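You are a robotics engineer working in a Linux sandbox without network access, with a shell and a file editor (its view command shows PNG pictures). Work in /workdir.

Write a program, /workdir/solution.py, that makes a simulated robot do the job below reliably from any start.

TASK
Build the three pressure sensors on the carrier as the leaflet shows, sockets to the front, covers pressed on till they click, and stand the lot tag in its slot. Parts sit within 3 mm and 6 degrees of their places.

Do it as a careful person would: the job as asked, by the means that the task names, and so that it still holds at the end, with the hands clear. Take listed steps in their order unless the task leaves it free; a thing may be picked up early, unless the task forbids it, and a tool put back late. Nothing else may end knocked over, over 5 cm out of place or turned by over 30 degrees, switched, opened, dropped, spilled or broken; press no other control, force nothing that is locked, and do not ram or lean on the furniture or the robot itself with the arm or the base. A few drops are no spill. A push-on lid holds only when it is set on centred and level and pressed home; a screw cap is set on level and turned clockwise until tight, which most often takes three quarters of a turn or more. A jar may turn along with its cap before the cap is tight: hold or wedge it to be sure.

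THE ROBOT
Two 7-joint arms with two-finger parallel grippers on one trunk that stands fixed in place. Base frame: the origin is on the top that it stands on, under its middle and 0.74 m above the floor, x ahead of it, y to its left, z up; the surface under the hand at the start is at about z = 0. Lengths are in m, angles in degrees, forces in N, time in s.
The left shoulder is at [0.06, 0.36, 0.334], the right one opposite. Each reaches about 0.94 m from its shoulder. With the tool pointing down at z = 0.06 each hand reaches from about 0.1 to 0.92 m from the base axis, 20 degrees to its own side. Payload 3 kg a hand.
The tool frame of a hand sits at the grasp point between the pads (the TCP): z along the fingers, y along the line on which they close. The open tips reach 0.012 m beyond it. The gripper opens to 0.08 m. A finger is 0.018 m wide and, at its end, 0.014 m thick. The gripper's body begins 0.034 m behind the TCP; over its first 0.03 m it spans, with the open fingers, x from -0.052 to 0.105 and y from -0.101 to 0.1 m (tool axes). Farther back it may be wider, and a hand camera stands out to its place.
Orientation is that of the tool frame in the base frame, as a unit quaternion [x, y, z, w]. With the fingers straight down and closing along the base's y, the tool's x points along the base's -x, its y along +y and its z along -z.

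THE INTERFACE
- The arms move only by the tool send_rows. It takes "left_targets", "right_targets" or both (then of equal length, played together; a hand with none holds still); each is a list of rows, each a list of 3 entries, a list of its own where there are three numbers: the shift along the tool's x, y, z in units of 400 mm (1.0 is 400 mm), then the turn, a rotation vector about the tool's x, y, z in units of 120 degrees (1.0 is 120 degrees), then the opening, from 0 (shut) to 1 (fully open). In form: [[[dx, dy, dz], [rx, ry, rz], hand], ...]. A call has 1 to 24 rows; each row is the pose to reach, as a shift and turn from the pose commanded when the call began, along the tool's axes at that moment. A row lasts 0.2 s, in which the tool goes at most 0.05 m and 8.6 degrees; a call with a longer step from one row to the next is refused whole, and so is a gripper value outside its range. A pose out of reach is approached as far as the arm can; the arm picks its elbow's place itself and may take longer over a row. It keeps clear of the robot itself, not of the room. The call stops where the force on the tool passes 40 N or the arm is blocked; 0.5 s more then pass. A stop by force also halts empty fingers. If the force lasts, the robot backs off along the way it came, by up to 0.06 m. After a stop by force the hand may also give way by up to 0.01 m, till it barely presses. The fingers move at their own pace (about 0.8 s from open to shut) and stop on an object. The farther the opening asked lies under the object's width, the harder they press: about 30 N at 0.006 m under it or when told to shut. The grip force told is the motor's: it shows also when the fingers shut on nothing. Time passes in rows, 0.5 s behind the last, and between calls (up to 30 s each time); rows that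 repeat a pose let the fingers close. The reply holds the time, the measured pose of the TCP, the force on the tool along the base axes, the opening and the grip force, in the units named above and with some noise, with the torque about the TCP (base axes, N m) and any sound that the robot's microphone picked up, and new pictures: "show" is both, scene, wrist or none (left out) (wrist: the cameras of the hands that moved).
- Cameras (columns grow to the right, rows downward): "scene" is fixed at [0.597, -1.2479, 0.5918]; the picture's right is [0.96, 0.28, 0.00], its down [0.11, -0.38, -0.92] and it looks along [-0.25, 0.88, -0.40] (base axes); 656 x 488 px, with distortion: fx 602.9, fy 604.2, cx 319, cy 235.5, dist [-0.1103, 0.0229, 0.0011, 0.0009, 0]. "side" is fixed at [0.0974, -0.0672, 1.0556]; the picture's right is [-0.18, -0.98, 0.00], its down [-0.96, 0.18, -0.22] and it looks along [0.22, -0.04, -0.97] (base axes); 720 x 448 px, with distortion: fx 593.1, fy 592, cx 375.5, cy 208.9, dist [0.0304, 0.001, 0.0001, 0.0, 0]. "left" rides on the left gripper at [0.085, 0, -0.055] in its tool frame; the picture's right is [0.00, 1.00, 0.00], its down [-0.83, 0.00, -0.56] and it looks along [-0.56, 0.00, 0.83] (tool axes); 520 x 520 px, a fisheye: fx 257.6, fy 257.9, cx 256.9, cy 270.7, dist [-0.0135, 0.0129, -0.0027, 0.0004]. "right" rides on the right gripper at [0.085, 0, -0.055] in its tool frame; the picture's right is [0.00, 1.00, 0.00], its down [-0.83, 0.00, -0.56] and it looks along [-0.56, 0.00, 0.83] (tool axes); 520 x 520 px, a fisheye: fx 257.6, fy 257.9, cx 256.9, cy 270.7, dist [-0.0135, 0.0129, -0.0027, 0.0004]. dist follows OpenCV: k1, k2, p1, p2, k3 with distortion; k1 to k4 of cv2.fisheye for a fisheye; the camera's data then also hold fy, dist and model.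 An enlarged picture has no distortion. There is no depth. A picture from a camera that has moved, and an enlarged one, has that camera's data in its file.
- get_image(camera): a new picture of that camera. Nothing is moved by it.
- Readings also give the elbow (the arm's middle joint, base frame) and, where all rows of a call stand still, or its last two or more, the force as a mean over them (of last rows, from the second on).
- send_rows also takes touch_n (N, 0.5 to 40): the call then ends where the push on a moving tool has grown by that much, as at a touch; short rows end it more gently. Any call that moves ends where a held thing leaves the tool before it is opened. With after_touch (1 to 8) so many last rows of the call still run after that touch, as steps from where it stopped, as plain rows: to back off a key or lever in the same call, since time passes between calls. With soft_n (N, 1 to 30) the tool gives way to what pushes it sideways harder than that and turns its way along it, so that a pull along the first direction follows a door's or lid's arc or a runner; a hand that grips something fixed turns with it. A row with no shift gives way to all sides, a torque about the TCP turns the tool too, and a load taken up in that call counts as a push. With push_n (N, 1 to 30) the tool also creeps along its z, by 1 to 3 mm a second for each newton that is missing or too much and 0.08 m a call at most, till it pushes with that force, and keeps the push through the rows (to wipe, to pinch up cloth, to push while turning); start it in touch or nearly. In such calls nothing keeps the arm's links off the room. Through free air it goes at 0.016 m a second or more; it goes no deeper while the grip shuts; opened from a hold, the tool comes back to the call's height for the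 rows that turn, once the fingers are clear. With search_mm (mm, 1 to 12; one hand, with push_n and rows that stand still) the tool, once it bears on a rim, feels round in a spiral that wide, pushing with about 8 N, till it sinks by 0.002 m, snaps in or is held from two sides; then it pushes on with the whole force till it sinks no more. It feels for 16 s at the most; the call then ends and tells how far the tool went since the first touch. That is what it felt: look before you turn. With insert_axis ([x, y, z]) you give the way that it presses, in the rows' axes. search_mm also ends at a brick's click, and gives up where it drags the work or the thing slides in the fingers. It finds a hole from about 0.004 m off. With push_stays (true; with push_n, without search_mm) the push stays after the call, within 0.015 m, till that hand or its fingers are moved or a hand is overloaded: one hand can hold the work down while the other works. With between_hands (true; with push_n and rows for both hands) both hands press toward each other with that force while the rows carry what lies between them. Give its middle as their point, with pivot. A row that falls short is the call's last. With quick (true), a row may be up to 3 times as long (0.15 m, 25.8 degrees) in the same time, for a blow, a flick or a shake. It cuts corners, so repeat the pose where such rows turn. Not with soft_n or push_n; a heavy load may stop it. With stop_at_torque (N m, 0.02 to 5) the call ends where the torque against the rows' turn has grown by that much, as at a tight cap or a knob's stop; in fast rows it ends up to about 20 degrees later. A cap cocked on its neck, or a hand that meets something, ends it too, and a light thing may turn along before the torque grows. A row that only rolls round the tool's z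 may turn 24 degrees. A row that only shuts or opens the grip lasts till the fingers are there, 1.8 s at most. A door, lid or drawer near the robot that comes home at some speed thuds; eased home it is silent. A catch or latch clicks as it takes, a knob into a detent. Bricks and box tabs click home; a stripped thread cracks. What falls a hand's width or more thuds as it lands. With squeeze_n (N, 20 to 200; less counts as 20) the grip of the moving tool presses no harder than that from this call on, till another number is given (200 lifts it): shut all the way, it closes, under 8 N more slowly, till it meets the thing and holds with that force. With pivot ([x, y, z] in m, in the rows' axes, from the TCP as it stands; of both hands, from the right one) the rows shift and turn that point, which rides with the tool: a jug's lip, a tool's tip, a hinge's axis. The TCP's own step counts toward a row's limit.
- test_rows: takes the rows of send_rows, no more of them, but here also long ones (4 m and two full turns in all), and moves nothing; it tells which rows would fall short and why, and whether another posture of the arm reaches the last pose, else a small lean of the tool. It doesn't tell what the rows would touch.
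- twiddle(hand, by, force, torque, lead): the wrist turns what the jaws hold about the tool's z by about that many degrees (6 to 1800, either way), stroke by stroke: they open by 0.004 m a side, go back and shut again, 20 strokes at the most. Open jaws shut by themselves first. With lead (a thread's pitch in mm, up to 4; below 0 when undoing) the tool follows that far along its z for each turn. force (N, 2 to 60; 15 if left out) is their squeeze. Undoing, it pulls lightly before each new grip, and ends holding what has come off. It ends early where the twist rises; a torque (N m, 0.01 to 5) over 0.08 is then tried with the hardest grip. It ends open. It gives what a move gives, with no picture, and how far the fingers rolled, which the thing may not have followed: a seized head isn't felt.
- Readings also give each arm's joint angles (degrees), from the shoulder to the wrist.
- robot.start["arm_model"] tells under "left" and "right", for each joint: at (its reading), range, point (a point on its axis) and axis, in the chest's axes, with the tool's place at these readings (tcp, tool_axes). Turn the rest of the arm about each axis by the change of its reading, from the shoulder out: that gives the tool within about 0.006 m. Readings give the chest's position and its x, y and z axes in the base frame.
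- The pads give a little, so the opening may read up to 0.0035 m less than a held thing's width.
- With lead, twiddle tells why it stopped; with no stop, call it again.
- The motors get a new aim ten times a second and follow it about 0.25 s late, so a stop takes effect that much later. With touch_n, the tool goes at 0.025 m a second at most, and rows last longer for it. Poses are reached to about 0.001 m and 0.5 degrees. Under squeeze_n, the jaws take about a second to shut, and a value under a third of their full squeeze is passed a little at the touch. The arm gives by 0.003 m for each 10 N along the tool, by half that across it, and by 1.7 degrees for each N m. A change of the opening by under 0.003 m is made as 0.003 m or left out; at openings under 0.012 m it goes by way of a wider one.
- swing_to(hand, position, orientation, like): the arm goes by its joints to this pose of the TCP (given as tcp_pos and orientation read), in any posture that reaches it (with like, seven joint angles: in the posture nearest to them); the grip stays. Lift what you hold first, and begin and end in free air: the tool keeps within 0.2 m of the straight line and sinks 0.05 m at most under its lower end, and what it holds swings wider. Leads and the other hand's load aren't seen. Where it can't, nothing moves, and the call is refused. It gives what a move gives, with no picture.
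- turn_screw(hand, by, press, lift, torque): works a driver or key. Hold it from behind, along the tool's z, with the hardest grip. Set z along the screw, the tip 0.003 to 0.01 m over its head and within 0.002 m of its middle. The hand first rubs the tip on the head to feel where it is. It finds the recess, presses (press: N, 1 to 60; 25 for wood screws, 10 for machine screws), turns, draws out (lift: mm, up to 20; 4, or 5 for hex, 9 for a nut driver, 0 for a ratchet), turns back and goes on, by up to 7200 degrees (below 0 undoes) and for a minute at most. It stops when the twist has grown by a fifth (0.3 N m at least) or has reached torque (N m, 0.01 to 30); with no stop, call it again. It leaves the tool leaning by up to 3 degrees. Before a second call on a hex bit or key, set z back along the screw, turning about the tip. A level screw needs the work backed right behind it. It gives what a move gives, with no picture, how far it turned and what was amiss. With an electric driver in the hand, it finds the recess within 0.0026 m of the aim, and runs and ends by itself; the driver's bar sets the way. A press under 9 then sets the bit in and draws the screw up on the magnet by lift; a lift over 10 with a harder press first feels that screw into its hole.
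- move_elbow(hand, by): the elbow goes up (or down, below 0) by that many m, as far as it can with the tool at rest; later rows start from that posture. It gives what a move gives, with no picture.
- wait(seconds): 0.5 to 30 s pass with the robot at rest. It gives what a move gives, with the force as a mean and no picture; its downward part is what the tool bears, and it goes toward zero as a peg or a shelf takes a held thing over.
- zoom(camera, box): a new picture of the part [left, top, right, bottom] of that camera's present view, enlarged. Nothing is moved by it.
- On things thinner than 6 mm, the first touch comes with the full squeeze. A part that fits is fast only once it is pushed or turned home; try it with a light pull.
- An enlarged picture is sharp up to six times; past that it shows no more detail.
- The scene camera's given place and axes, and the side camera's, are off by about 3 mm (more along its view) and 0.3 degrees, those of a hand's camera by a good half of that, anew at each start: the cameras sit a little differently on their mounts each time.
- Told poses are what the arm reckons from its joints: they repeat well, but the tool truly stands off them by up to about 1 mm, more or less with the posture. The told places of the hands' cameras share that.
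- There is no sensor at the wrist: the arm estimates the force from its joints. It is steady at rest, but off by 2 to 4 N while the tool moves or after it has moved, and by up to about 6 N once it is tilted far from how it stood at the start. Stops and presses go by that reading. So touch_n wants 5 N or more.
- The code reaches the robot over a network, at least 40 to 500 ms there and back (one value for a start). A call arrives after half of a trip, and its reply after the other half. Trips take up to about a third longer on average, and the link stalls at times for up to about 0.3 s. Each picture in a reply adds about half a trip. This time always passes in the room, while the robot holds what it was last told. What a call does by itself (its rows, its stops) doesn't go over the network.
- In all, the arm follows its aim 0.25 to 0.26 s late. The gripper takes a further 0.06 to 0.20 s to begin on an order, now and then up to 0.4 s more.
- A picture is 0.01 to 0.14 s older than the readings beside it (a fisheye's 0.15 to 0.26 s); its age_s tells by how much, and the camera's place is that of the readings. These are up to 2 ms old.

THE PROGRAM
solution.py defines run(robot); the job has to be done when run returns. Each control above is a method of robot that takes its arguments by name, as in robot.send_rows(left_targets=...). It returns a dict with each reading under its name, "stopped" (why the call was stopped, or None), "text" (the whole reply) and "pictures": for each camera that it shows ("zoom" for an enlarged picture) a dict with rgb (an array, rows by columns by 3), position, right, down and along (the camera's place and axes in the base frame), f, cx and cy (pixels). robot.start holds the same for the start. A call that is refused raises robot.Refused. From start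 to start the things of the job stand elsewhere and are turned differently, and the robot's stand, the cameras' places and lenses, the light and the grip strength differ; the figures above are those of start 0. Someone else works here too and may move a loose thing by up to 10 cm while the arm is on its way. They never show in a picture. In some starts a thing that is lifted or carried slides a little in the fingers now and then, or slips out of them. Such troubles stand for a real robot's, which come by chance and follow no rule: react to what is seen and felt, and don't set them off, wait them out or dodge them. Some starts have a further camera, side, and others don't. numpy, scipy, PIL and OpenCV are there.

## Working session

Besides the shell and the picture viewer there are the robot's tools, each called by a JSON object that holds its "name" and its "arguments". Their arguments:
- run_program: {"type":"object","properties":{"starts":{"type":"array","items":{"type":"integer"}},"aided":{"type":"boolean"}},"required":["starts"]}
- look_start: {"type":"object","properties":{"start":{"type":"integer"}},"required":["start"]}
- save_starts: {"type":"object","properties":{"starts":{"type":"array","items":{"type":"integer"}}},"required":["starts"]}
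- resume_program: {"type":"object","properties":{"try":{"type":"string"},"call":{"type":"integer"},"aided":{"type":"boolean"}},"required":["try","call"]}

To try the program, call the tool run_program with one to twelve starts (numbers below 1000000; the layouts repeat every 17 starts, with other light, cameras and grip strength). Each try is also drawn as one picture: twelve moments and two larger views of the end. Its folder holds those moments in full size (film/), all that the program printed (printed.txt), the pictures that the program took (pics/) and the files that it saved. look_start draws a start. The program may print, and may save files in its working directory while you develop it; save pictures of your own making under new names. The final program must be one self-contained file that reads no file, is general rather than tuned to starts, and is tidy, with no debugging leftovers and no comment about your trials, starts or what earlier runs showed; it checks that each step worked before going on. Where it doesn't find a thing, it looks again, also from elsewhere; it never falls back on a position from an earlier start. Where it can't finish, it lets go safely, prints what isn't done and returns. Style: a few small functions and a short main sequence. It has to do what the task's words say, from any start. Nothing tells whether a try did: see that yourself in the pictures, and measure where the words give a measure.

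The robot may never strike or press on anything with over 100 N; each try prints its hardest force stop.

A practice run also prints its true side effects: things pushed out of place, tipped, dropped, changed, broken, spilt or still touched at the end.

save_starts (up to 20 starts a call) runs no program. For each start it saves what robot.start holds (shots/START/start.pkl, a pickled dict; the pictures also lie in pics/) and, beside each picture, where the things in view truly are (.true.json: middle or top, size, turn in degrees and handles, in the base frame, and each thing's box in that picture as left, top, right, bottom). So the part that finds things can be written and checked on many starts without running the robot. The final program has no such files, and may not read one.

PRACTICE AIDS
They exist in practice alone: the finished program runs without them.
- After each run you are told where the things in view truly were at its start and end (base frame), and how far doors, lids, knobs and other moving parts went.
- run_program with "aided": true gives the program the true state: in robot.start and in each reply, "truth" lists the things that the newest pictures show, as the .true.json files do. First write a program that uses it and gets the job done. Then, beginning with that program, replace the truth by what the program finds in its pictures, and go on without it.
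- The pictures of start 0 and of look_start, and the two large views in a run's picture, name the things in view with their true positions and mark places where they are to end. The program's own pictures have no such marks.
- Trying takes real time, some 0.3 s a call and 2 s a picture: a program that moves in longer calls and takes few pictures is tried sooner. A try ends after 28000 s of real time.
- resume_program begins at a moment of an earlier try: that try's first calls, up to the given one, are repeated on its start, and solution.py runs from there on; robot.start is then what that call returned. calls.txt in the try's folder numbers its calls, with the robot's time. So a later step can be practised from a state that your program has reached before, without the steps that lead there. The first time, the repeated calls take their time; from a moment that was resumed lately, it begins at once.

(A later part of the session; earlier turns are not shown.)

```bash
cd /workdir; cat dev/dbg0.py dev/dbg1.py dev/drop.py dev/rep.py dev/lib.py dev/t16.py dev/sub.py; ls runs | tail -20
```

```text
# ======== debug
np.set_printoptions(suppress=True,precision=1,linewidth=200)
def ypr(T): return np.r_[T[:3,3],Rotation.from_matrix(T[:3,:3]).as_euler('ZYX',degrees=True)].round(1)
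def draw(view,items,name,scale=1.5,gain=1.2):
    im=cv2.resize((255*(view.camera['rgb'][...,::-1]/255.)**(1/gain)).astype(np.uint8),None,fx=scale,fy=scale,interpolation=cv2.INTER_CUBIC)
    for k,(sh,T) in enumerate(items):
        E=sh.outline(T,view.eye,view.screens+[i for i in items if i[1] is not T]); E=E[view.shows(E).all(1)]
        for a,b in ((view.project(E)+.5)*scale-.5)*16:
            cv2.line(im,tuple((a*.8+b*.2).astype(int)),tuple((a*.2+b*.8).astype(int)),[(0,255,0),(255,0,255),(0,255,255)][k%3],1,cv2.LINE_AA,4)
    cv2.imwrite(name+'.png',im[::-1,::-1])


# ======== debug wrappers
import time as _time
_log=open('log.txt','w'); _trace=open('trace.txt','w'); _n=[0]; _things=[]; _truth={}; _t=[0]
def _say(*a): print(f'{_t[0]:.0f}s c{_n[0]}',*a,file=_log,flush=True)
class _Robot:
    def __init__(s,r): s.r=r; s.start=r.start; s.Refused=r.Refused; s.note(r.start)
    def note(s,r):
        for t in r.get('truth') or []: _truth[t['name'],len([1 for u in r['truth'][:r['truth'].index(t)] if u['name']==t['name']])]=t
        s.truth=r.get('truth') or getattr(s,'truth',[])
    def __getattr__(s,k):
        def f(**kw):
            r=getattr(s.r,k)(**kw); _n[0]+=1; _t[0]=r.get('time',_t[0]); s.note(r)
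            h=[l for l in r['text'].split('\n') if l.startswith('heard')]
            if h: _say('   ',k,h)
            if r.get('stopped') and 'as much as was asked' not in r['stopped']: _say('   ',k,'STOP',r['stopped'][:200])
            if k=='test_rows' and 'every row' not in r['text']: _say("    test",r["text"][5:110].replace('\n',' '))
            if k in('send_rows','move_elbow','swing_to'):
                side=kw.get('hand') or ('left' if 'left_targets' in kw else 'right')
                T=pose(*1000*np.array(r[side+'_tcp_pos'])); T[:3,:3]=Rotation.from_quat(r[side+'_orientation']).as_matrix()
                w=wrist(T)-BASES[side]; e=1000*np.array(r[side+'_elbow']); d=e[:2]-BASES[side]
                print(f'{_t[0]:.0f}s c{_n[0]}',k[:4],side[0],ypr(T@DOWN).round().astype(int),'wr',int(norm(w)),'elbow',e.astype(int),'side',int((w[0]*d[1]-w[1]*d[0])/norm(w)),np.round(r[side+'_joint angles']).astype(int),np.round(r[side+'_wrist_force']),'STOP' if r['stopped'] else '',file=_trace,flush=True)
            return r
        return f
def _true(part,T):
    k=part.name.split()[0] if part.name.startswith('cell') else part.name.split()[-1]
    c=[t for t in _rob[0].truth if t['name'].endswith(k) and (k in('cell','tag') or t['name'].startswith(part.paint))]
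    if not c or T is None: return ''
    m=carry(T,part.shape.corners.min(0)/2+part.shape.corners.max(0)/2); t=min(c,key=lambda t:norm(np.array(t['centre'])*1000-m))
    return f"| est-true {(m-np.array(t['centre'])*1000).round(1)} yaw {t['yaw']+90} tilt {t['tilt']}"
_rob=[]; _q=[0]; _view=[None]
def _wrap(name,after):
    f=globals()[name]
    def g(*a,**k):
        try: r=f(*a,**k)
        except Trouble as e:
            if not getattr(e,'told',0): _say('  !',name,e); e.told=1
            after(None,*a); raise
        after(r,*a); return r
    globals()[name]=g
def _fitq(r,views,*a): _q[0]=round(float(r[1]),2); _view[0]=views[0]
_wrap('fit',_fitq)
_l=[0]
_wrap('likeness',lambda r,*a:_l.__setitem__(0,round(float(r),2)))
def _pic(view,items,tag): draw(view,items,f'd{_n[0]:04}_{tag}',1)
def _zxy(T): return np.r_[T[:3,3],Rotation.from_matrix((T@DOWN)[:3,:3]).as_euler('ZXY',degrees=True)].round().astype(int)
def _surv(r,b):
    _say('carrier',ypr(b.carrier.pose),'holder',b.holder.pose is not None and ypr(b.holder.pose),'leaflet',b.leaflet.pose is not None and ypr(b.leaflet.pose))
    for p in b.parts: _say(' survey',p.name,'MISSING' if p.pose is None else ypr(p.pose),_true(p,p.pose))
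_wrap('survey',_surv)
def _sight(r,p,b,s): _say(' sight',p.name,ypr(p.pose),_l[0],_true(p,p.pose)); _pic(_view[0],[(p.shape,p.pose)],'sight')
_wrap('sight',_sight)
import pickle as _pickle
def _rec(r,views,p,spot,b):
    _say(' recog',p.name,spot.round(),ypr(r[0]),'tilt',round(tilt(r[0])),'M',round(r[1],2),_true(p,r[0]))
    for k,v in enumerate(views): _pic(v,[(p.shape,r[0])],f'rec{k}')
    _pickle.dump(dict(views=[(v.camera,v.eye,v.screens and [T for _,T in v.screens]) for v in views],gains=views[0].gains,name=p.name,spot=spot,truth=_rob[0].truth,result=r,bench={o.name:(o.pose,o.done) for o in (b.carrier,b.holder,b.leaflet,*b.parts)}),open(f'rec{_n[0]:04}.pkl','wb'))
_wrap('recognise',_rec)
_wrap('calibrate',lambda r,h,t:_say('cal',h.side,h.camera_error,ypr(t.carrier.pose)))
_wrap('choose_grip',lambda r,p,t:r and _say(' grip',p.name,p.hand.side,'direct' if r[0].direct else f'OTHER land {landings(p.shape,r[0].load)[0].min():.0f}','tool',_zxy(p.pose@r[0].tool),'w',round(r[0].width),r[1]))
_wrap('take',lambda r,p,t,s:_say(' took',p.name,'w',round(p.hand.width,1),p.hand.part and ypr(DOWN@p.hand.load)))
def _load(r,view,p): _say(' load',ypr(DOWN@p.hand.load),_q[0],'w',round(p.hand.width,1),_true(p,p.pose))
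_wrap('sight_load',_load)
def _host(r,view,p,t): _say(' host',ypr(p.host.pose),_q[0]); _pic(view,[(p.shape,p.pose),(p.host.shape,p.host.pose)],'host')
_wrap('sight_host',_host)
_wrap('lower',lambda r,p,g,e,*a:r is not None and _say(' lower','HIGH' if r>2.5 else '',round(r,1),ypr(inv(g)@p.hand.pose@p.hand.load),'tool',_zxy(p.hand.pose),'tilt',round(tilt(g)),'F',p.hand.force,bool(p.hand.stopped)))
def _seat(r,p,t): _say(' SEATED' if r else ' NOT SEATED',p.name,ypr(inv(p.goal)@p.pose),_q[0],_true(p,p.pose)); _pic(_view[0],[(p.shape,p.pose),(p.host.shape,p.host.pose)],'seat')
_wrap('is_seated',_seat)
_wrap('press',lambda r,p:_say(' press',p.hand.clicked))
_wrap('slide',lambda r,p,b:_say('  ! SLIDE',p.hand.side,_zxy(p.hand.pose)))
for _k in ('search','set_down','put_in','clear'): _wrap(_k,lambda *a:0)
_run=run
def run(robot):
    _rob.append(_Robot(robot)); t0=_time.time(); _run(_rob[0]); _say('cpu',round(_time.process_time()),'wall',round(_time.time()-t0))


# ======== practice: let parts fall on the way, to exercise the recovery
_rng=np.random.default_rng(); _drop={'left':None,'part':None,'seen':set()}
DROP_P={HOUSINGS:.5,CELLS:.7,BOARDS:.7,COVERS:.5,TAGS:1}
_take0=take
def take(part,bench,*a):
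    _drop.update(part=part,left=None)
    if part.name not in _drop['seen'] and _rng.random()<DROP_P[part.kind]: _drop['left']=int(_rng.integers(1,26))
    _drop['seen'].add(part.name)
    return _take0(part,bench,*a)
_ga=_Robot.__getattr__
def _ga2(s,k):
    f=_ga(s,k)
    if k!='send_rows': return f
    def g(**kw):
        key=[q for q in kw if q.endswith('targets')][0]; p=_drop['part']; rows=kw[key]
        if _drop['left'] is None or p.hand.part is None or rows[0][2]>0: return f(**kw)
        n=_drop['left']
        if 'touch_n' in kw: n=0; rows=[[[0,0,0],[0,0,0],0]]*3; kw={}
        if n>=len(rows): _drop['left']-=len(rows); return f(**kw)
        rows=[[a,b,min(1,(p.hand.span+8)/80) if i>=n else 0] for i,(a,b,c) in enumerate(rows[:n+3])]
        _drop['left']=None; r=f(**{**kw,key:rows}); r['stopped']='let fall in practice'; r['text']+=' left the tool'
        _say('    FELL',p.name,np.round(1000*np.array(r[p.hand.side+'_tcp_pos'])))
        return r
    return g
_Robot.__getattr__=_ga2
_mount0=mount
def mount(part,bench,lost=False):
    if not (part.host.done or lost): return
    try: _mount0(part,bench,lost)
    except Trouble as e:
        _say('  ! GAVE UP',e); print('GAVE UP',e)
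        try: clear(part.hand,bench)
        except Trouble: part.hand.part=None; part.hand.set_fingers(80)
import sys,glob,re,numpy as np
for d in sorted(glob.glob(f'/workdir/runs/{sys.argv[1]}_*'),key=lambda d:int(d.split('start')[1])):
    print('==',d.split('/')[-1],end=' ')
    try:
        L=open(d+'/trace.txt').read().split('\n')[:-1]
        E=np.array([[int(v) for v in re.search(r'elbow \[(.*?)\]',l).group(1).split()] for l in L])
        i=abs(E[:,1]).argmax(); k=E[:,2].argmin()
        print('t',L[-1].split()[0],'elbow max|y|',E[i],L[i].split()[1],'min z',E[k],L[k].split()[1])
        out=[]
        for l in open(d+'/log.txt'):
            c=l.split()[1]; l=l.strip().replace('; the commanded pose is now the measured one','')
            if 'FELL' in l: out.append('\n  '+c+' FELL '+' '.join(l.split('FELL')[1].split('[')[0].split()[::1]).replace('of the ','').replace(' housing','' if 'cell' in l else ' hous'))
            elif 'left the tool' in l: out.append('\n  '+c+' SLIP')
            elif 'recog' in l: out.append('r'+re.search(r'tilt (\d+) M',l).group(1)+('/'+l.split()[-1] if '|' in l else '')+':'+re.search(r' M (\S+)',l).group(1))
            elif 'OTHER' in l: out.append('O'+l.split('land ')[1].split()[0])
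            elif 'not between' in l and out and out[-1][0]=='\n': pass
            elif ('STOP' in l and 'it sank' not in l) or 'MISSING' in l: out.append('['+c+' '+' '.join(l.split()[2:])[:110]+']')
            elif '  !' in l: out.append('['+c+' '+l.split('!')[1].strip()[:50]+']')
            elif 'HIGH' in l: out.append('H'+l.split('HIGH')[1].split()[0])
            elif ' SEATED' in l and 'NOT' not in l: out.append('.')
            elif 'cpu' in l: out.append('\n  '+' '.join(l.split()[2:]))
        print('  '+' '.join(out))
    except Exception as e: print(e)
exec(open('/workdir/dev/off.py').read()+''.join(open(f'/workdir/dev/{f}.py').read() for f in('p3_hand','p4_job','p5_plan')))
from ds import *
STALE=('025_14_0280','025_14_0559','025_14_0842','025_14_0700')
class FakeHand(Hand):
    def __init__(s,side): s.side=side; s.outward=np.sign(BASES[side][1]); s.pose=pose(370,300*s.outward,250)@DOWN; s.part=None
    def reaches(s,way,spare): return True
def holder_of(s):
    h=[t for t in things(s%17) if 'holder' in t['name']][0]; return pose(*np.array(h['centre'][:2])*1000,0,h['yaw']+90)
def setup(d):
    b=Bench(FakeHand('left'),FakeHand('right')); all_={t.name:t for t in (b.carrier,b.holder,b.leaflet,*b.parts)}
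    if 'holder' not in d['bench']: b.holder.pose=holder_of(int(d['id'].split('_')[1]))
    for n,(T,done) in d['bench'].items(): all_[n].pose,all_[n].done=T,done
    V=[{k:View(r[k],r['tool'][:3,:3]@r['err'],hand_at(r['tool'],r['width'])) for k in('wide','zoom') if k in r} for r in d['views']]
    return b,all_[d['name']],V
def centre(sh,T): return carry(T,(sh.corners.min(0)+sh.corners.max(0))/2)
def good(d,p,T,a=8,l=5): return abs(tilt(T)-d['truth']['tilt'])<a and norm(centre(p.shape,T)-np.array(d['truth']['centre'])*1000)<l
def pmap(f,L):
    from multiprocessing import Pool; cv2.setNumThreads(1)
    with Pool(2) as P: return P.map(f,L,1)
def load_rec(f):
    d=pickle.load(open(f,'rb')); s=int(f.split('start')[1].split('/')[0])
    b=Bench(FakeHand('left'),FakeHand('right')); all_={t.name:t for t in (b.carrier,b.holder,b.leaflet,*b.parts)}
    for n,(T,done) in d['bench'].items(): all_[n].pose,all_[n].done=T,done
    if 'holder' not in d['bench']:
        b.holder.pose=holder_of(s)
        if not all_['lot tag'].done and d['name']!='lot tag': all_['lot tag'].pose=b.holder.pose@pose(90,0,6)
    V=[]
    for cam,eye,scr in d['views']:
        v=View(cam,0,list(zip((PALM,FINGER,FINGER),scr))); v.eye=eye; v.gains=d['gains']; V.append(v)
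    p=all_[d['name']]; k='cell' if p.kind is CELLS else p.name.split()[-1]
    c=[t for t in d['truth'] if t['name'].endswith(k) and (k in('cell','tag') or t['name'].startswith(p.paint))]
    d['t']=min(c,key=lambda t:norm(np.array(t['centre'])*1000-d['spot'])) if c else None
    return d,b,p,V
exec(open('/workdir/dev/lib.py').read())
V=[]; Q=[]
def look_from(hand,y,bench): return V[{-370:0,350:1,0:2}[y]]
def calibrate(*a): pass
_h=hunt
def hunt(view,shape,*a,**k):
    r=_h(view,shape,*a,**k)
    if shape in(CARRIER,HOLDER): Q.append(round(float(r[1]),2))
    return r
_f=find_in_holder; _g=find_on_table; S={}
def find_in_holder(v,p,b): r=_f(v,p,b); S[p.name]=r[1]; return r
def find_on_table(v,p,b): r=_g(v,p,b); S[p.name]=max(S.get(p.name,0),r[1]); return r
def case(d):
    s=int(d.split('start')[1]); V[:]=[view_of(f) for f in sorted(glob.glob(d+'/pics/*.png')) if '000_' not in f][:3]; Q.clear(); S.clear()
    b=Bench(FakeHand('left'),FakeHand('right')); t0=time.time(); out=d[14:]+': '
    try: survey(b)
    except KeyError: return out+f'FAIL {Q}'
    out+=f'{Q} {(ypr(b.holder.pose)-ypr(holder_of(s)))[[0,1,3]].round()} min {min(S,key=S.get)} {min(S.values()):.2f} {time.time()-t0:.0f}s '
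    tr=things(s%17)
    for p in b.parts:
        k='cell' if p.kind is CELLS else p.name.split()[-1]
        c=[t for t in tr if t['name'].endswith(k) and (k in('cell','tag') or t['name'].startswith(p.paint))]
        if p.pose is None: out+=f'MISSING {p.name}; '; continue
        e=min((centre(p.shape,p.pose)-np.array(t['centre'])*1000 for t in c),key=norm)
        if norm(e)>6 or abs(e[2])>2: out+=f'OFF {p.name} {e.round()}; '
    for p in b.parts:
        if p.pose is None: continue
        g=choose_grip(p,b)
        if not g: out+=f'NOGRIP {p.name}; '
        elif not g[0].direct: out+=f'{p.name[:4]}{Rotation.from_matrix((p.pose@g[0].tool@DOWN)[:3,:3]).as_euler("ZXY",degrees=True).round()[::2].astype(int)} '
        elif g[1]-g[0].width<19: out+=f'{p.name} +{g[1]-g[0].width:.0f}; '
        p.pose=p.goal; p.done=True
    return out+f'{time.time()-t0:.0f}s'
if __name__=='__main__':
    for r in pmap(case,sorted(glob.glob('/workdir/runs/02[14567]_start*'))): print(r)
def sub(f,a,b):
    s=open(f).read(); assert s.count(a)==1,(f,a,s.count(a)); open(f,'w').write(s.replace(a,b))
def put(f,name,text):
    """replace top-level def name by text"""
    import re
    s=open(f).read(); m=re.search(r'^def '+name+r'\(.*?(?=^\S|\Z)',s[:],re.S|re.M) 
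    i=s.index('\ndef '+name+'(')+1; j=re.search(r'\n\n\n|\Z',s[i:]).start()+i
    open(f,'w').write(s[:i]+text.strip('\n')+(s[j:] if j<len(s) else '\n'))
025_start14
025_start15
025_start16
025_start9
026_start10
026_start3
027_start0
027_start1
027_start2
028_start0
028_start13
028_start2
028_start3
028_start4
028_start6
029_start13
029_start2
029_start3
029_start4
029_start6
```

```bash
cd /workdir; python3 dev/rep.py 029; grep -n "cell of the black\|survey\|carrier" runs/029_start2/log.txt | head -40; grep -n "grip cell" runs/028_start2/log.txt runs/028_start4/log.txt runs/029_*/log.txt
```

```text
== 029_start2 t 1004s elbow max|y| [  1 419 650] c202 min z [274 210 529] c62
  . . . O4 . [c147 SLIDE left [371 436 330   0   0  10]] [c147 take there was no room to grip it] r0/0:0.44 r0/0:0.07 r36/0:-0.0 r28/0:-0.0 r90/0:0.02 r84/0:-0.0 r48/0:0.07 r41/0:0.09 [c275 SLIDE right [ 370 -444  330    0    0   10]] [c275 take there was no room to grip it] r0/0:0.63 [c294 SLIDE left [370 435 330   0   0  10]] [c294 take there was no room to grip it] r0/0:0.46 r0/0:0.13 r48/0:0.05 r61/0:-0.0 r0/0:0.03 r90/0:0.0 r90/0:0.02 r0/0:0.07 [c421 SLIDE right [ 370 -445  330    0    0   10]] [c421 take there was no room to grip it] r0/0:0.55 [c438 SLIDE left [370 436 330   0   0  10]] [c438 take there was no room to grip it] r0/0:0.46 r39/0:-0.0 r90/0:0.05 r45/0:0.04 r76/0:0.0 r0/0:0.01 r90/0:0.02 [c557 SLIDE right [ 369 -444  330    0    0   10]] [c557 take there was no room to grip it] r0/0:0.56 [c574 SLIDE left [370 434 331   0   0  10]] [c574 take there was no room to grip it] r0/0:0.46 r0/0:0.07 r58/0:0.02 r16/0:-0.0 r63/0:0.01 r0/0:0.05 r0/0:0.23 r49/0:0.06 [c701 SLIDE right [ 370 -445  330    0    0   10]] [c701 take there was no room to grip it] r0/0:0.59 [c718 SLIDE left [370 435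 330   0   0  10]] [c718 take there was no room to grip it] r0/0:0.47 r90/0:0.05 r54/0:-0.0 r90/0:0.04 r90/0:0.0 r0/0:0.04 r0/0:0.07 [c837 SLIDE right [ 371 -446  330    0    0   10]] [c837 take there was no room to grip it] 
  cpu 309 wall 886
== 029_start3 t 823s elbow max|y| [ 223 -433  606] c168 min z [  20 -119  550] c234
  . . . O4 . O4 . O3 . . O2 . O2 . H26.3 [c337 sight_host the white housing is not where it was] . r0/0:1.15 . . . . 
  cpu 54 wall 537
== 029_start4 t 1037s elbow max|y| [ 44 388 659] c179 min z [281 200 514] c62
  . . . O4 . [c148 SLIDE left [371 433 331   0   0   9]] [c148 take there was no room to grip it] r0/0:0.42 r90/0:0.02 r18/0:-0.0 r0/0:0.1 r0/0:0.05 r90/0:0.06 r0/0:0.08 r51/0:0.03 [c276 SLIDE right [ 370 -446  330    0    0   10]] [c276 take there was no room to grip it] r0/0:0.78 [c293 SLIDE left [370 433 331   0   0  10]] [c293 take there was no room to grip it] r0/0:0.43 r0/0:0.1 r19/0:-0.0 r0/0:0.13 r0/0:0.08 r64/0:0.0 r0/0:0.1 r46/0:0.06 r58/0:0.04 [c428 SLIDE right [ 370 -446  330    0    0   10]] [c428 take there was no room to grip it] r0/0:0.84 [c445 SLIDE left [370 434 329   0   0  10]] [c445 take there was no room to grip it] r0/0:0.44 r0/0:0.12 r92/0:-0.0 r0/0:0.03 r0/0:0.12 r58/0:0.02 r59/0:0.01 r0/0:0.1 r52/0:0.04 [c580 SLIDE right [ 370 -447  331    0    0   10]] [c580 take there was no room to grip it] r0/0:0.83 [c597 SLIDE left [371 434 330   0   0  10]] [c597 take there was no room to grip it] r0/0:0.38 r46/0:0.07 r15/0:-0.0 r0/0:0.09 r97/0:0.06 r0/0:0.08 r79/0:0.09 r46/0:0.07 r90/0:0.08 [c732 SLIDE right [ 370 -446  330    0    0   10]] [c732 take there was no room to grip it] r0/0:0.81 [c749 SLIDE left [370 433 330   0   0  10]] [c749 take there was no room to grip it] r0/0:0.42 r0/0:0.07 r19/0:-0.0 r86/0:0.04 r0/0:0.02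 r0/0:0.11 r46/0:0.07 [c868 SLIDE right [ 369 -446  330    0    0   10]] [c868 take there was no room to grip it] 
  cpu 355 wall 946
== 029_start6 t 716s elbow max|y| [ 226 -427  606] c237 min z [285 247 543] c82
  . . [c95 take it is not between the fingers] r68/0:-0.0 r0/0:1.8 . O4 . O4 . O4 . O3 . O3 . O3 H3.4 [c343 sight it is not where it was seen] r2/0:0.74 . . . . . 
  cpu 73 wall 504
== 029_start13 t 950s elbow max|y| [  80 -440  649] c306 min z [-32 -91 494] c344
  . . . O4 . O4 [c169 sight it is not where it was seen] r155/0:-0.0 r33/0:-0.0 r90/0:0.03 r68/0:0.02 r23/0:0.03 r64/0:0.0 r0/0:0.0 r28/0:0.01 r0/0:0.31 r75/0:0.01 r0/0:0.92 . O4 . . O3 . O3 . . O1 . . . 
  cpu 106 wall 629
3:72s c44 carrier [286.4  -4.9   0.   -0.    0.1  -0.1] holder [ 250.8 -326.5    0.     0.7   -0.     0. ] leaflet [496.4  23.4   0.1   2.2   0.   -0. ]
4:72s c44  survey blue housing [209.7 203.   -0.  -25.7   0.    0. ] | est-true [ 2.4  0.1 -0. ] yaw -26.0 tilt 0
5:72s c44  survey black housing [220.  378.8  -0.  -25.3  -0.   -0. ] | est-true [ 1.6 -0.2 -0. ] yaw -25.0 tilt 0
6:72s c44  survey white housing [219.5 293.1  -0.   -9.6  -0.    0. ] | est-true [ 1.6 -0.7 -0. ] yaw -10.0 tilt 0
7:72s c44  survey cell of the white housing [ 191.9 -257.3    6.     0.7   -0.     0. ] | est-true [-0.1  0.7  0.2] yaw 1.0 tilt 0
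8:72s c44  survey cell of the black housing [ 192.8 -327.3    6.     0.7   -0.     0. ] | est-true [-0.2  0.7  0.2] yaw 1.0 tilt 0
9:72s c44  survey cell of the blue housing [ 193.7 -397.3    5.9    0.7   -0.     0. ] | est-true [-0.3  0.7  0.2] yaw 1.0 tilt 0
10:72s c44  survey red board [ 274.8 -400.2   13.     0.7   -0.     0. ] | est-true [-0.2  0.8 -0.2] yaw 1.0 tilt 0
11:72s c44  survey green board [ 272.9 -252.2   13.     0.7   -0.     0. ] | est-true [-0.1  0.8 -0.1] yaw 1.0 tilt 0
12:72s c44  survey yellow board [ 273.8 -326.2   13.     0.7   -0.     0. ] | est-true [-0.2  0.8 -0.1] yaw 1.0 tilt 0
13:72s c44  survey white cover [517.5 382.4   0.   -3.9  -0.    0. ] | est-true [ 1.5 -0.6  0. ] yaw -4.0 tilt 0
14:72s c44  survey black cover [408.8 152.7   0.    8.4  -0.   -0. ] | est-true [ 1.8 -1.3  0. ] yaw 8.0 tilt 0
15:72s c44  survey blue cover [400.8 256.2   0.  -24.7   0.    0. ] | est-true [ 0.8 -0.8  0. ] yaw -25.0 tilt 0
16:72s c44  survey lot tag [ 340.8 -325.4    6.     0.7   -0.     0. ] | est-true [-0.2  0.6  0. ] yaw 1.0 tilt 0
56:236s c147  took cell of the black housing w 55.1 None
57:257s c165  recog cell of the black housing [ 196. -328.    9.] [ 195.3 -327.8    6.1  -71.1    0.     0. ] tilt 0 M 0.44 | est-true [2.3 0.2 0.3] yaw 1.0 tilt 0
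58:272s c173  recog cell of the black housing [ 260. -308.    9.] [ 283.3 -298.1    9.7  -59.1    0.     0. ] tilt 0 M 0.07 | est-true [90.3 29.9  3.9] yaw 1.0 tilt 0
59:286s c181  recog cell of the black housing [568. 136.   9.] [ 538.   151.3   15.3 -117.6    9.    35.1] tilt 36 M -0.0 | est-true [250.5  66.9   2.7] yaw -30.0 tilt 0
60:296s c189  recog cell of the black housing [532. 108.   9.] [542.7 141.2   7.8  27.2 -13.9 -24.5] tilt 28 M -0.0 | est-true [256.1  57.4  -4.5] yaw -30.0 tilt 0
61:307s c197  recog cell of the black housing [ 300. -344.    9.] [ 286.5 -315.1    9.  -173.6   10.6   90. ] tilt 90 M 0.02 | est-true [93.  17.1 -1. ] yaw 1.0 tilt 0
62:321s c205  recog cell of the black housing [672. 168.   9.] [653.7 204.9  25.8  10.3 -46.2  81.4] tilt 84 M -0.0 | est-true [369.  115.7  10.3] yaw -30.0 tilt 0
63:333s c213  recog cell of the black housing [ 274. -326.   14.] [ 282.8 -295.8   15.    69.6  -45.9   17.1] tilt 48 M 0.07 | est-true [90.  29.   7.8] yaw 1.0 tilt 0
64:347s c221  recog cell of the black housing [ 341. -325.   27.] [ 334.6 -304.3   16.8   57.2   29.7   29.9] tilt 41 M 0.09 | est-true [144.4  24.1  10. ] yaw 1.0 tilt 0
121:347s c275  took cell of the black housing w 79.7 None
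122:396s c292  recog cell of the black housing [ 192. -328.    9.] [ 192.6 -327.     5.   -33.3   -0.    -0. ] tilt 0 M 0.63 | est-true [-0.4  1.  -0.8] yaw 1.0 tilt 0
127:396s c294  took cell of the black housing w 80.1 None
128:421s c311  recog cell of the black housing [ 196. -328.    9.] [ 195.1 -328.1    5.5  132.4   -0.    -0. ] tilt 0 M 0.46 | est-true [ 2.1 -0.1 -0.3] yaw 1.0 tilt 0
129:437s c319  recog cell of the black housing [ 204. -396.    9.] [ 196.7 -396.7    6.8   72.6   -0.     0. ] tilt 0 M 0.13 | est-true [2.7 1.3 1. ] yaw 1.0 tilt 0
130:451s c327  recog cell of the black housing [ 344. -324.    9.] [ 337.  -328.9   24.9  -18.5   43.   -24.1] tilt 48 M 0.05 | est-true [147.   -0.1  17.8] yaw 1.0 tilt 0
131:464s c335  recog cell of the black housing [568. 136.   9.] [ 536.1  150.6   20.2 -120.4    9.6   60.2] tilt 61 M -0.0 | est-true [247.7  67.1   6.2] yaw -30.0 tilt 0
132:475s c343  recog cell of the black housing [ 348. -360.    9.] [ 341.6 -314.9    7.8  103.    -0.    -0. ] tilt 0 M 0.03 | est-true [148.6  13.1   2. ] yaw 1.0 tilt 0
133:488s c351  recog cell of the black housing [532. 108.   9.] [522.7 146.8  44.8  55.7  32.1 -90. ] tilt 90 M 0.0 | est-true [234.2  64.2  28.8] yaw -30.0 tilt 0
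134:500s c359  recog cell of the black housing [ 300. -344.    9.] [ 284.9 -315.4    9.1    2.1  -89.2  -90. ] tilt 90 M 0.02 | est-true [91.8 16.8 -0.9] yaw 1.0 tilt 0
135:513s c367  recog cell of the black housing [ 274. -326.   14.] [ 268.3 -298.4    9.6 -115.7    0.    -0. ] tilt 0 M 0.07 | est-true [75.3 29.6  3.9] yaw 1.0 tilt 0
192:513s c421  took cell of the black housing w 79.7 None
193:562s c438  recog cell of the black housing [ 196. -328.    9.] [ 192.4 -327.     4.4   34.     0.    -0. ] tilt 0 M 0.55 | est-true [-0.6  1.  -1.4] yaw 1.0 tilt 0
196:562s c438  took cell of the black housing w 80.1 None
197:586s c455  recog cell of the black housing [ 196. -328.    9.] [ 195.4 -328.2    5.8  -11.2   -0.     0. ] tilt 0 M 0.46 | est-true [ 2.4 -0.2  0.1] yaw 1.0 tilt 0
198:601s c463  recog cell of the black housing [568. 136.   9.] [532.3 152.2  19.5 169.9  37.3  11.4] tilt 39 M -0.0 | est-true [245.   68.5   6.8] yaw -30.0 tilt 0
199:612s c471  recog cell of the black housing [ 348. -360.    9.] [ 347.6 -309.7   17.3   92.   -40.1  -90. ] tilt 90 M 0.05 | est-true [150.3  18.1   7.3] yaw 1.0 tilt 0
runs/028_start2/log.txt:47:233s c138  grip cell of the white housing right OTHER land 5 tool [ 198 -254   22   31    0   45] w 18 38.23131885315053
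runs/028_start2/log.txt:51:257s c154  grip cell of the white housing right direct tool [ 400 -261   16   90    0    0] w 18 38
runs/028_start2/log.txt:59:284s c174  grip cell of the black housing right OTHER land 5 tool [ 199 -324   22   31    0   45] w 18 38.23131885315053
runs/028_start2/log.txt:63:311s c190  grip cell of the black housing right direct tool [ 400 -320   16   90    0   -1] w 18 38
runs/028_start2/log.txt:71:338s c210  grip cell of the blue housing right OTHER land 5 tool [ 200 -401   22  -29    0   45] w 18 38.23131885315053
runs/028_start2/log.txt:75:365s c226  grip cell of the blue housing right direct tool [ 361 -500   16   90    0    0] w 18 38
runs/028_start4/log.txt:41:183s c111  grip cell of the white housing right OTHER land 5 tool [ 199 -274   22   34    0   45] w 18 38.23131885315053
runs/028_start4/log.txt:45:208s c127  grip cell of the white housing right direct tool [ 400 -320   16   89    0    0] w 18 30
runs/028_start4/log.txt:57:314s c199  grip cell of the white housing right OTHER land 92 tool [ 343 -330   45   94  -10   60] w 9 29.0
runs/028_start4/log.txt:69:442s c274  grip cell of the white housing right OTHER land 90 tool [ 346 -342   38  -86    0   50] w 9 29.0
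runs/028_start4/log.txt:81:570s c349  grip cell of the white housing right OTHER land 90 tool [ 346 -345   41  -86    0   50] w 9 29.0
runs/028_start4/log.txt:93:693s c424  grip cell of the white housing right OTHER land 93 tool [ 343 -332   46   94  -10   65] w 9 29.0
runs/028_start4/log.txt:105:817s c499  grip cell of the white housing right OTHER land 90 tool [ 346 -356   41  -86    0   45] w 9 29.0
runs/028_start4/log.txt:117:942s c574  grip cell of the white housing right OTHER land 92 tool [ 343 -326   43   94  -11   60] w 9 29.0
runs/029_start13/log.txt:41:203s c114  grip cell of the white housing right OTHER land 4 tool [ 195 -268   22   41    0   35] w 18 38.23131885315053
runs/029_start13/log.txt:45:231s c130  grip cell of the white housing right direct tool [ 380 -179   16   91    0    0] w 18 38
runs/029_start13/log.txt:53:260s c150  grip cell of the black housing right OTHER land 4 tool [ 228 -334   22   -4    0   40] w 18 38.23131885315053
runs/029_start13/log.txt:57:289s c166  grip cell of the black housing right direct tool [ 401 -440   16   90    0    0] w 18 38
runs/029_start13/log.txt:72:472s c270  grip cell of the black housing right direct tool [ 450 -378   16   92    0    0] w 18 38
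runs/029_start13/log.txt:80:514s c290  grip cell of the blue housing right OTHER land 4 tool [ 258 -397   22   -4    0   35] w 18 38.23131885315053
runs/029_start13/log.txt:84:548s c309  grip cell of the blue housing right direct tool [ 400 -440   16   90    0    0] w 18 38
runs/029_start2/log.txt:41:184s c111  grip cell of the white housing right OTHER land 4 tool [ 197 -254   22   31    0   40] w 18 38.23131885315053
runs/029_start2/log.txt:45:208s c127  grip cell of the white housing right direct tool [ 401 -260   16   90    0    0] w 18 38
runs/029_start3/log.txt:41:202s c111  grip cell of the white housing right OTHER land 4 tool [ 229 -293   22    3    0   35] w 18 38.23131885315053
runs/029_start3/log.txt:45:229s c127  grip cell of the white housing right direct tool [ 460 -321   16   90    0   -1] w 18 38
runs/029_start3/log.txt:53:260s c147  grip cell of the black housing right OTHER land 4 tool [ 252 -361   22  -12    0   40] w 18 38.23131885315053
runs/029_start3/log.txt:57:289s c163  grip cell of the black housing right direct tool [ 380 -500   16   90    0    0] w 18 38
runs/029_start3/log.txt:66:324s c184  grip cell of the blue housing right OTHER land 3 tool [ 272 -427   22  -12    0   30] w 18 38.23131885315053
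runs/029_start3/log.txt:70:352s c200  grip cell of the blue housing right direct tool [ 380 -501   16   90    0    0] w 18 38
runs/029_start4/log.txt:41:182s c111  grip cell of the white housing right OTHER land 4 tool [ 198 -274   22   34    0   40] w 18 38.23131885315053
runs/029_start4/log.txt:45:206s c127  grip cell of the white housing right direct tool [ 399 -320   16   90    0    0] w 18 30
runs/029_start6/log.txt:47:226s c142  grip cell of the white housing right OTHER land 4 tool [ 225 -288   22   16    0   40] w 18 38.23131885315053
runs/029_start6/log.txt:51:249s c158  grip cell of the white housing right direct tool [ 360 -219   16   90    0    0] w 18 38
runs/029_start6/log.txt:59:277s c179  grip cell of the black housing right OTHER land 4 tool [ 209 -356   22   16    0   40] w 18 38.23131885315053
runs/029_start6/log.txt:63:301s c195  grip cell of the black housing right direct tool [ 400 -420   16   90    0    0] w 18 38
runs/029_start6/log.txt:71:327s c215  grip cell of the blue housing right OTHER land 4 tool [ 191 -430   22  -44    0   40] w 18 38.23131885315053
runs/029_start6/log.txt:75:354s c232  grip cell of the blue housing right direct tool [ 380 -500   16   90    0    0] w 18 38
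```

```bash
cd /workdir; grep -n -B6 -A10 "  !" runs/029_start3/log.txt | cut -c1-220 | head -70; grep -n -B4 -A8 "not where" runs/029_start6/log.txt runs/029_start13/log.txt | cut -c1-240 | head -80
```

```text
112-561s c325  took white cover w 53.7 [  0.4   0.  -14.4  -0.4   0.    0. ]
113-567s c329  load [11.5  0.3 -0.1 -0.4 24.5 -0.1] 0.4 w 53.5 | est-true [15.1 -0.1 19.6] yaw 0.0 tilt 2
114-567s c329  host [286.5  85.5   8.7  -0.1  -0.1   0.1] 0.47
115-581s c332     send_rows STOP stopped in row 3 (left hand): it sank and bears again, or is held from two sides; the commanded pose is now the measured one
116-581s c332  lower HIGH 26.3 [ 4.8  1.6 26.2 -0.2  0.3 -1.2] tool [281  87  53   0  -1 -24] tilt 0 F [ 0.4 -1.3 -1.9] True
117-584s c337  load [ 13.9   1.5 -18.6  -0.6  43.3  -0.5] 0.53 w 53.2 | est-true [17.7  2.2 10. ] yaw 0.0 tilt 6
118:584s c337   ! sight_host the white housing is not where it was
119-584s c337  host [286.5  85.5   8.7  -0.1  -0.1   0.1] 0.33
120-586s c339     test hand would fall short: row 3, 4, 5 (row 3: the arm would meet the robot's body; short by 0.021 m and 0.0 
121-586s c340     test hand would fall short: row 3, 4, 5 (row 3: the arm would meet the robot's body; short by 0.068 m and 0.0 
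122-586s c341     test hand would fall short: row 3, 4, 5 (row 3: the arm would meet the robot's body; short by 0.024 m and 0.0 
123-586s c342     test hand would fall short: row 3, 4, 5 (row 3: the arm would meet the robot's body; short by 0.017 m and 0.0 
124-586s c343     test hand would fall short: row 4, 5 (row 4: the arm would meet the robot's body; short by 0.054 m and 0.0 deg
125-586s c344     test hand would fall short: row 3, 4, 5 (row 3: the arm would meet the robot's body; short by 0.089 m and 0.0 
126-586s c345     test hand would fall short: row 3, 4, 5 (row 3: the arm would meet the robot's body; short by 0.013 m and 0.0 
127-586s c346     test hand would fall short: row 3, 4, 5 (row 3: the arm would meet the robot's body; short by 0.025 m and 0.0 
128-586s c347     test hand would fall short: row 3, 4, 5 (row 3: the arm would meet the robot's body; short by 0.018 m and 0.0 
runs/029_start6/log.txt-108-486s c327  sight yellow board [ 281.8 -376.2   13.   -13.6   -0.    -0. ] 0.69 | est-true [ 0.8  0.8 -0.1] yaw -14.0 tilt 0
runs/029_start6/log.txt-109-492s c331  took yellow board w 12.6 [  3.2   0.  -21.1  -0.  -29.9   0.1]
runs/029_start6/log.txt-110-501s c337  lower HIGH 3.4 [ 0.  -0.1  3.4  0.   0.  -0.1] tool [ 428 -460   23    0    0   30] tilt 0 F [-1.8 -1.4  0.6] True
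runs/029_start6/log.txt-111-503s c340  grip yellow board right direct tool [ 420 -460   20   90    0    0] w 14 34
runs/029_start6/log.txt:112:509s c343   ! sight it is not where it was seen
runs/029_start6/log.txt-113-509s c343  sight yellow board [ 420.  -460.1    3.4   -0.     0.1   -0.1] 0.38 | est-true [ 0.1 -0.1  3.3] yaw 0.0 tilt 0
runs/029_start6/log.txt-114-509s c343  took yellow board w 33.7 None
runs/029_start6/log.txt-115-525s c358  recog yellow board [ 420. -460.    6.] [ 420.2 -459.5    0.9   -0.1    0.9    1.3] tilt 2 M 0.74 | est-true [0.3 0.4 0.7] yaw 0.0 tilt 0
runs/029_start6/log.txt-116-525s c359  grip yellow board right direct tool [ 420 -460   17   90    1   -1] w 14 34
runs/029_start6/log.txt-117-543s c362  sight yellow board [ 420.6 -459.9    0.7   -0.2   -0.2   -1.6] 0.71 | est-true [0.6 0.3 0.6] yaw 0.0 tilt 0
runs/029_start6/log.txt-118-549s c366  took yellow board w 12.9 [ -0.4   0.  -17.2 -90.3  -0.1   0. ]
runs/029_start6/log.txt-119-554s c370  load [  0.3  -0.2 -17.5 -90.2   0.1   2.1] 0.78 w 12.9 | est-true [-0.   0.7  0.5] yaw 0.0 tilt 2
runs/029_start6/log.txt-120-554s c370  host [285.6 -94.4   8.   -0.   -0.1  -0.1] 0.84
--
runs/029_start13/log.txt-54-268s c153  sight cell of the black housing [ 222.  -333.3    6.    26.4   -0.     0. ] 0.83 | est-true [-1.  -1.3  0.3] yaw 27.0 tilt 0
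runs/029_start13/log.txt-55-275s c157  took cell of the black housing w 16.2 [  6.    0.  -16.7  37.2 -33.6 -22.9]
runs/029_start13/log.txt-56-286s c163  lower  -0.1 [ 0.4 -0.4 -0.1  0.1  0.  -0.2] tool [ 407 -440   17    0    0   40] tilt 0 F [ 1.1  0.1 -1.4] True
runs/029_start13/log.txt-57-289s c166  grip cell of the black housing right direct tool [ 401 -440   16   90    0    0] w 18 38
runs/029_start13/log.txt:58:296s c169   ! sight it is not where it was seen
runs/029_start13/log.txt-59-296s c169  sight cell of the black housing [ 400.6 -440.2   -0.1   30.3    0.1   -0.3] 0.0 | est-true [-49.4 -63.2   0.2] yaw 31.0 tilt 0
runs/029_start13/log.txt-60-296s c169  took cell of the black housing w 38.0 None
runs/029_start13/log.txt-61-316s c184  recog cell of the black housing [ 401. -440.   12.] [ 418.6 -464.3   38.1  -43.   -25.2 -177.3] tilt 155 M -0.0 | est-true [-29.9 -88.3  30.2] yaw 31.0 tilt 0
runs/029_start13/log.txt-62-333s c192  recog cell of the black housing [568.  76.   9.] [542.2  94.6   4.4 -36.7  32.9   3.6] tilt 33 M -0.0 | est-true [258.9 -42.   -8. ] yaw -16.0 tilt 0
runs/029_start13/log.txt-63-344s c200  recog cell of the black housing [ 352. -228.    9.] [ 340.9 -254.3   39.1  116.1   79.6   90. ] tilt 90 M 0.03 | est-true [-105.3  124.5   35.1] yaw 31.0 tilt 0
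runs/029_start13/log.txt-64-360s c208  recog cell of the black housing [ 328. -300.    9.] [ 356.5 -277.9   37.5   98.    38.6   62. ] tilt 68 M 0.02 | est-true [-89.9 100.8  35.1] yaw 31.0 tilt 0
runs/029_start13/log.txt-65-374s c216  recog cell of the black housing [ 376. -276.    9.] [ 362.4 -278.1   16.    87.7  -18.4   14.5] tilt 23 M 0.03 | est-true [-86.6  97.5  15.9] yaw 31.0 tilt 0
runs/029_start13/log.txt-66-388s c224  recog cell of the black housing [ 312. -268.    9.] [ 313.5 -278.6    7.7  128.2  -24.7   60.7] tilt 64 M 0.0 | est-true [ 62.9 118.   -0.4] yaw 27.0 tilt 0
```

```bash
cd /workdir; ls runs/029_start3/ | grep -n "d03[23]"; sed -n 105,150p runs/029_start3/log.txt | grep -v "test hand" | cut -c1-200; rm -f v/a.png; python3 dev/mont.py v/a.png 2 600 0 runs/029_start3/d0329_host.png runs/029_start3/d0337_host.png; cat dev/mont.py
```

```text
43:d0321_sight.png
44:d0329_host.png
45:d0337_host.png
529s c306  load [  0.2  -0.5 -15.7 -89.9   0.4   1.3] 0.68 w 13.0 | est-true [0.5 1.  0.4] yaw 1.0 tilt 1
529s c306  host [286.1 -93.6   7.9   0.2   0.1  -0. ] 0.8
537s c309  lower  0.6 [ 0.1  0.9  0.6 -0.1 -0.1 -0.1] tool [286 -92  37  90   0   1] tilt 0 F [-0.8 -1.2  0.4] True
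541s c314  host [286.1 -93.7   8.1   0.2   0.   -0. ] 0.89
541s c314  SEATED yellow board [ 0.2 -0.4  0.3 -0.2 -0.2 -0.4] 0.78 | est-true [0.3 0.9 0.3] yaw 0.0 tilt 0
548s c318  grip white cover left direct tool [470 390  14  -3   0   0] w 55 74.6
553s c321  sight white cover [469.8 389.7   0.   -3.    0.    0. ] 0.85 | est-true [ 1.8 -0.3  0. ] yaw -3.0 tilt 0
561s c325  took white cover w 53.7 [  0.4   0.  -14.4  -0.4   0.    0. ]
567s c329  load [11.5  0.3 -0.1 -0.4 24.5 -0.1] 0.4 w 53.5 | est-true [15.1 -0.1 19.6] yaw 0.0 tilt 2
567s c329  host [286.5  85.5   8.7  -0.1  -0.1   0.1] 0.47
581s c332     send_rows STOP stopped in row 3 (left hand): it sank and bears again, or is held from two sides; the commanded pose is now the measured one
581s c332  lower HIGH 26.3 [ 4.8  1.6 26.2 -0.2  0.3 -1.2] tool [281  87  53   0  -1 -24] tilt 0 F [ 0.4 -1.3 -1.9] True
584s c337  load [ 13.9   1.5 -18.6  -0.6  43.3  -0.5] 0.53 w 53.2 | est-true [17.7  2.2 10. ] yaw 0.0 tilt 6
584s c337   ! sight_host the white housing is not where it was
584s c337  host [286.5  85.5   8.7  -0.1  -0.1   0.1] 0.33
604s c359  lower  -3.8 [ 1.9  0.4 -3.3 -0.1  0.   0.3] tool [ 120 -116   24  -15    0  -20] tilt 23 F [ 0.9  0.2 -3.3] False
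616s c367  host [286.2  -4.8   0.2   0.    0.    0.1] 0.58
616s c367  SEATED white housing [ 0.  -0.6 -0.4  0.3 -0.   0. ] 0.95 | est-true [ 1.2 -0.5 -0. ] yaw 0.0 tilt 0
634s c380  recog white cover [ 124. -116.   10.] [ 124.8 -116.4   -0.   -15.6   -0.    -0. ] tilt 0 M 1.15 | est-true [ 1.8 -0.4 -0. ] yaw -16.0 tilt 0
634s c381  grip white cover left direct tool [ 125 -116   14  -16    0    0] w 55 74.6
652s c384  sight white cover [ 124.5 -116.2    0.1  -15.8   -0.    -0. ] 0.83 | est-true [ 1.5 -0.2  0.1] yaw -16.0 tilt 0
660s c388  took white cover w 53.7 [ -0.1   0.  -13.8   0.1   0.2   0.1]
666s c392  load [ -1.2   0.4 -13.   -0.2   0.9  -0.1] 0.75 w 53.7 | est-true [0.7 0.1 1.1] yaw 1.0 tilt 0
666s c392  host [285.9  84.8   8.3   0.3   0.    0.1] 0.98
672s c395  lower  0.5 [-0.   0.1  0.5 -0.1 -0.  -0.3] tool [287  84  44   0   0  -1] tilt 0 F [ 0.6  1.9 -0.4] True
676s c400  host [286.3  85.    8.5   0.5   0.    0.1] 0.99
676s c400  SEATED white cover [ 0.1 -0.1  0.1  0.2  0.1 -0.1] 0.91 | est-true [ 1.4 -0.2  1. ] yaw 1.0 tilt 0
688s c407     send_rows ['heard: snap']
689s c408  press True
689s c409  grip black cover left direct tool [404 183  14   0   0   0] w 55 74.6
693s c412  sight black cover [404.6 183.6   0.    0.2  -0.   -0. ] 0.92 | est-true [ 1.6 -0.4  0. ] yaw 0.0 tilt 0
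import sys, cv2, numpy as np
def mont(ims, cols, size=None):
    if size: ims=[cv2.resize(i,(size,int(size*i.shape[0]/i.shape[1])),interpolation=cv2.INTER_AREA if size<i.shape[1] else cv2.INTER_CUBIC) for i in ims]
    h=max(i.shape[0] for i in ims); w=max(i.shape[1] for i in ims)
    rows=(len(ims)+cols-1)//cols
    out=np.zeros((rows*h,cols*w,3),np.uint8)
    for k,i in enumerate(ims):
        if i.ndim==2: i=cv2.cvtColor(i,cv2.COLOR_GRAY2BGR)
        out[k//cols*h:k//cols*h+i.shape[0],k%cols*w:k%cols*w+i.shape[1]]=i
    return out
if __name__=='__main__':
    out,cols,size,rot=sys.argv[1],int(sys.argv[2]),int(sys.argv[3]),int(sys.argv[4])
    ims=[]
    for f in sys.argv[5:]:
        i=cv2.imread(f)
        if rot: i=i[::-1,::-1].copy()
        cv2.putText(i,f.split('/')[-1][:-4],(4,14),0,0.45,(0,255,255),1)
        ims.append(i)
    cv2.imwrite(out,mont(ims,cols,size))
```

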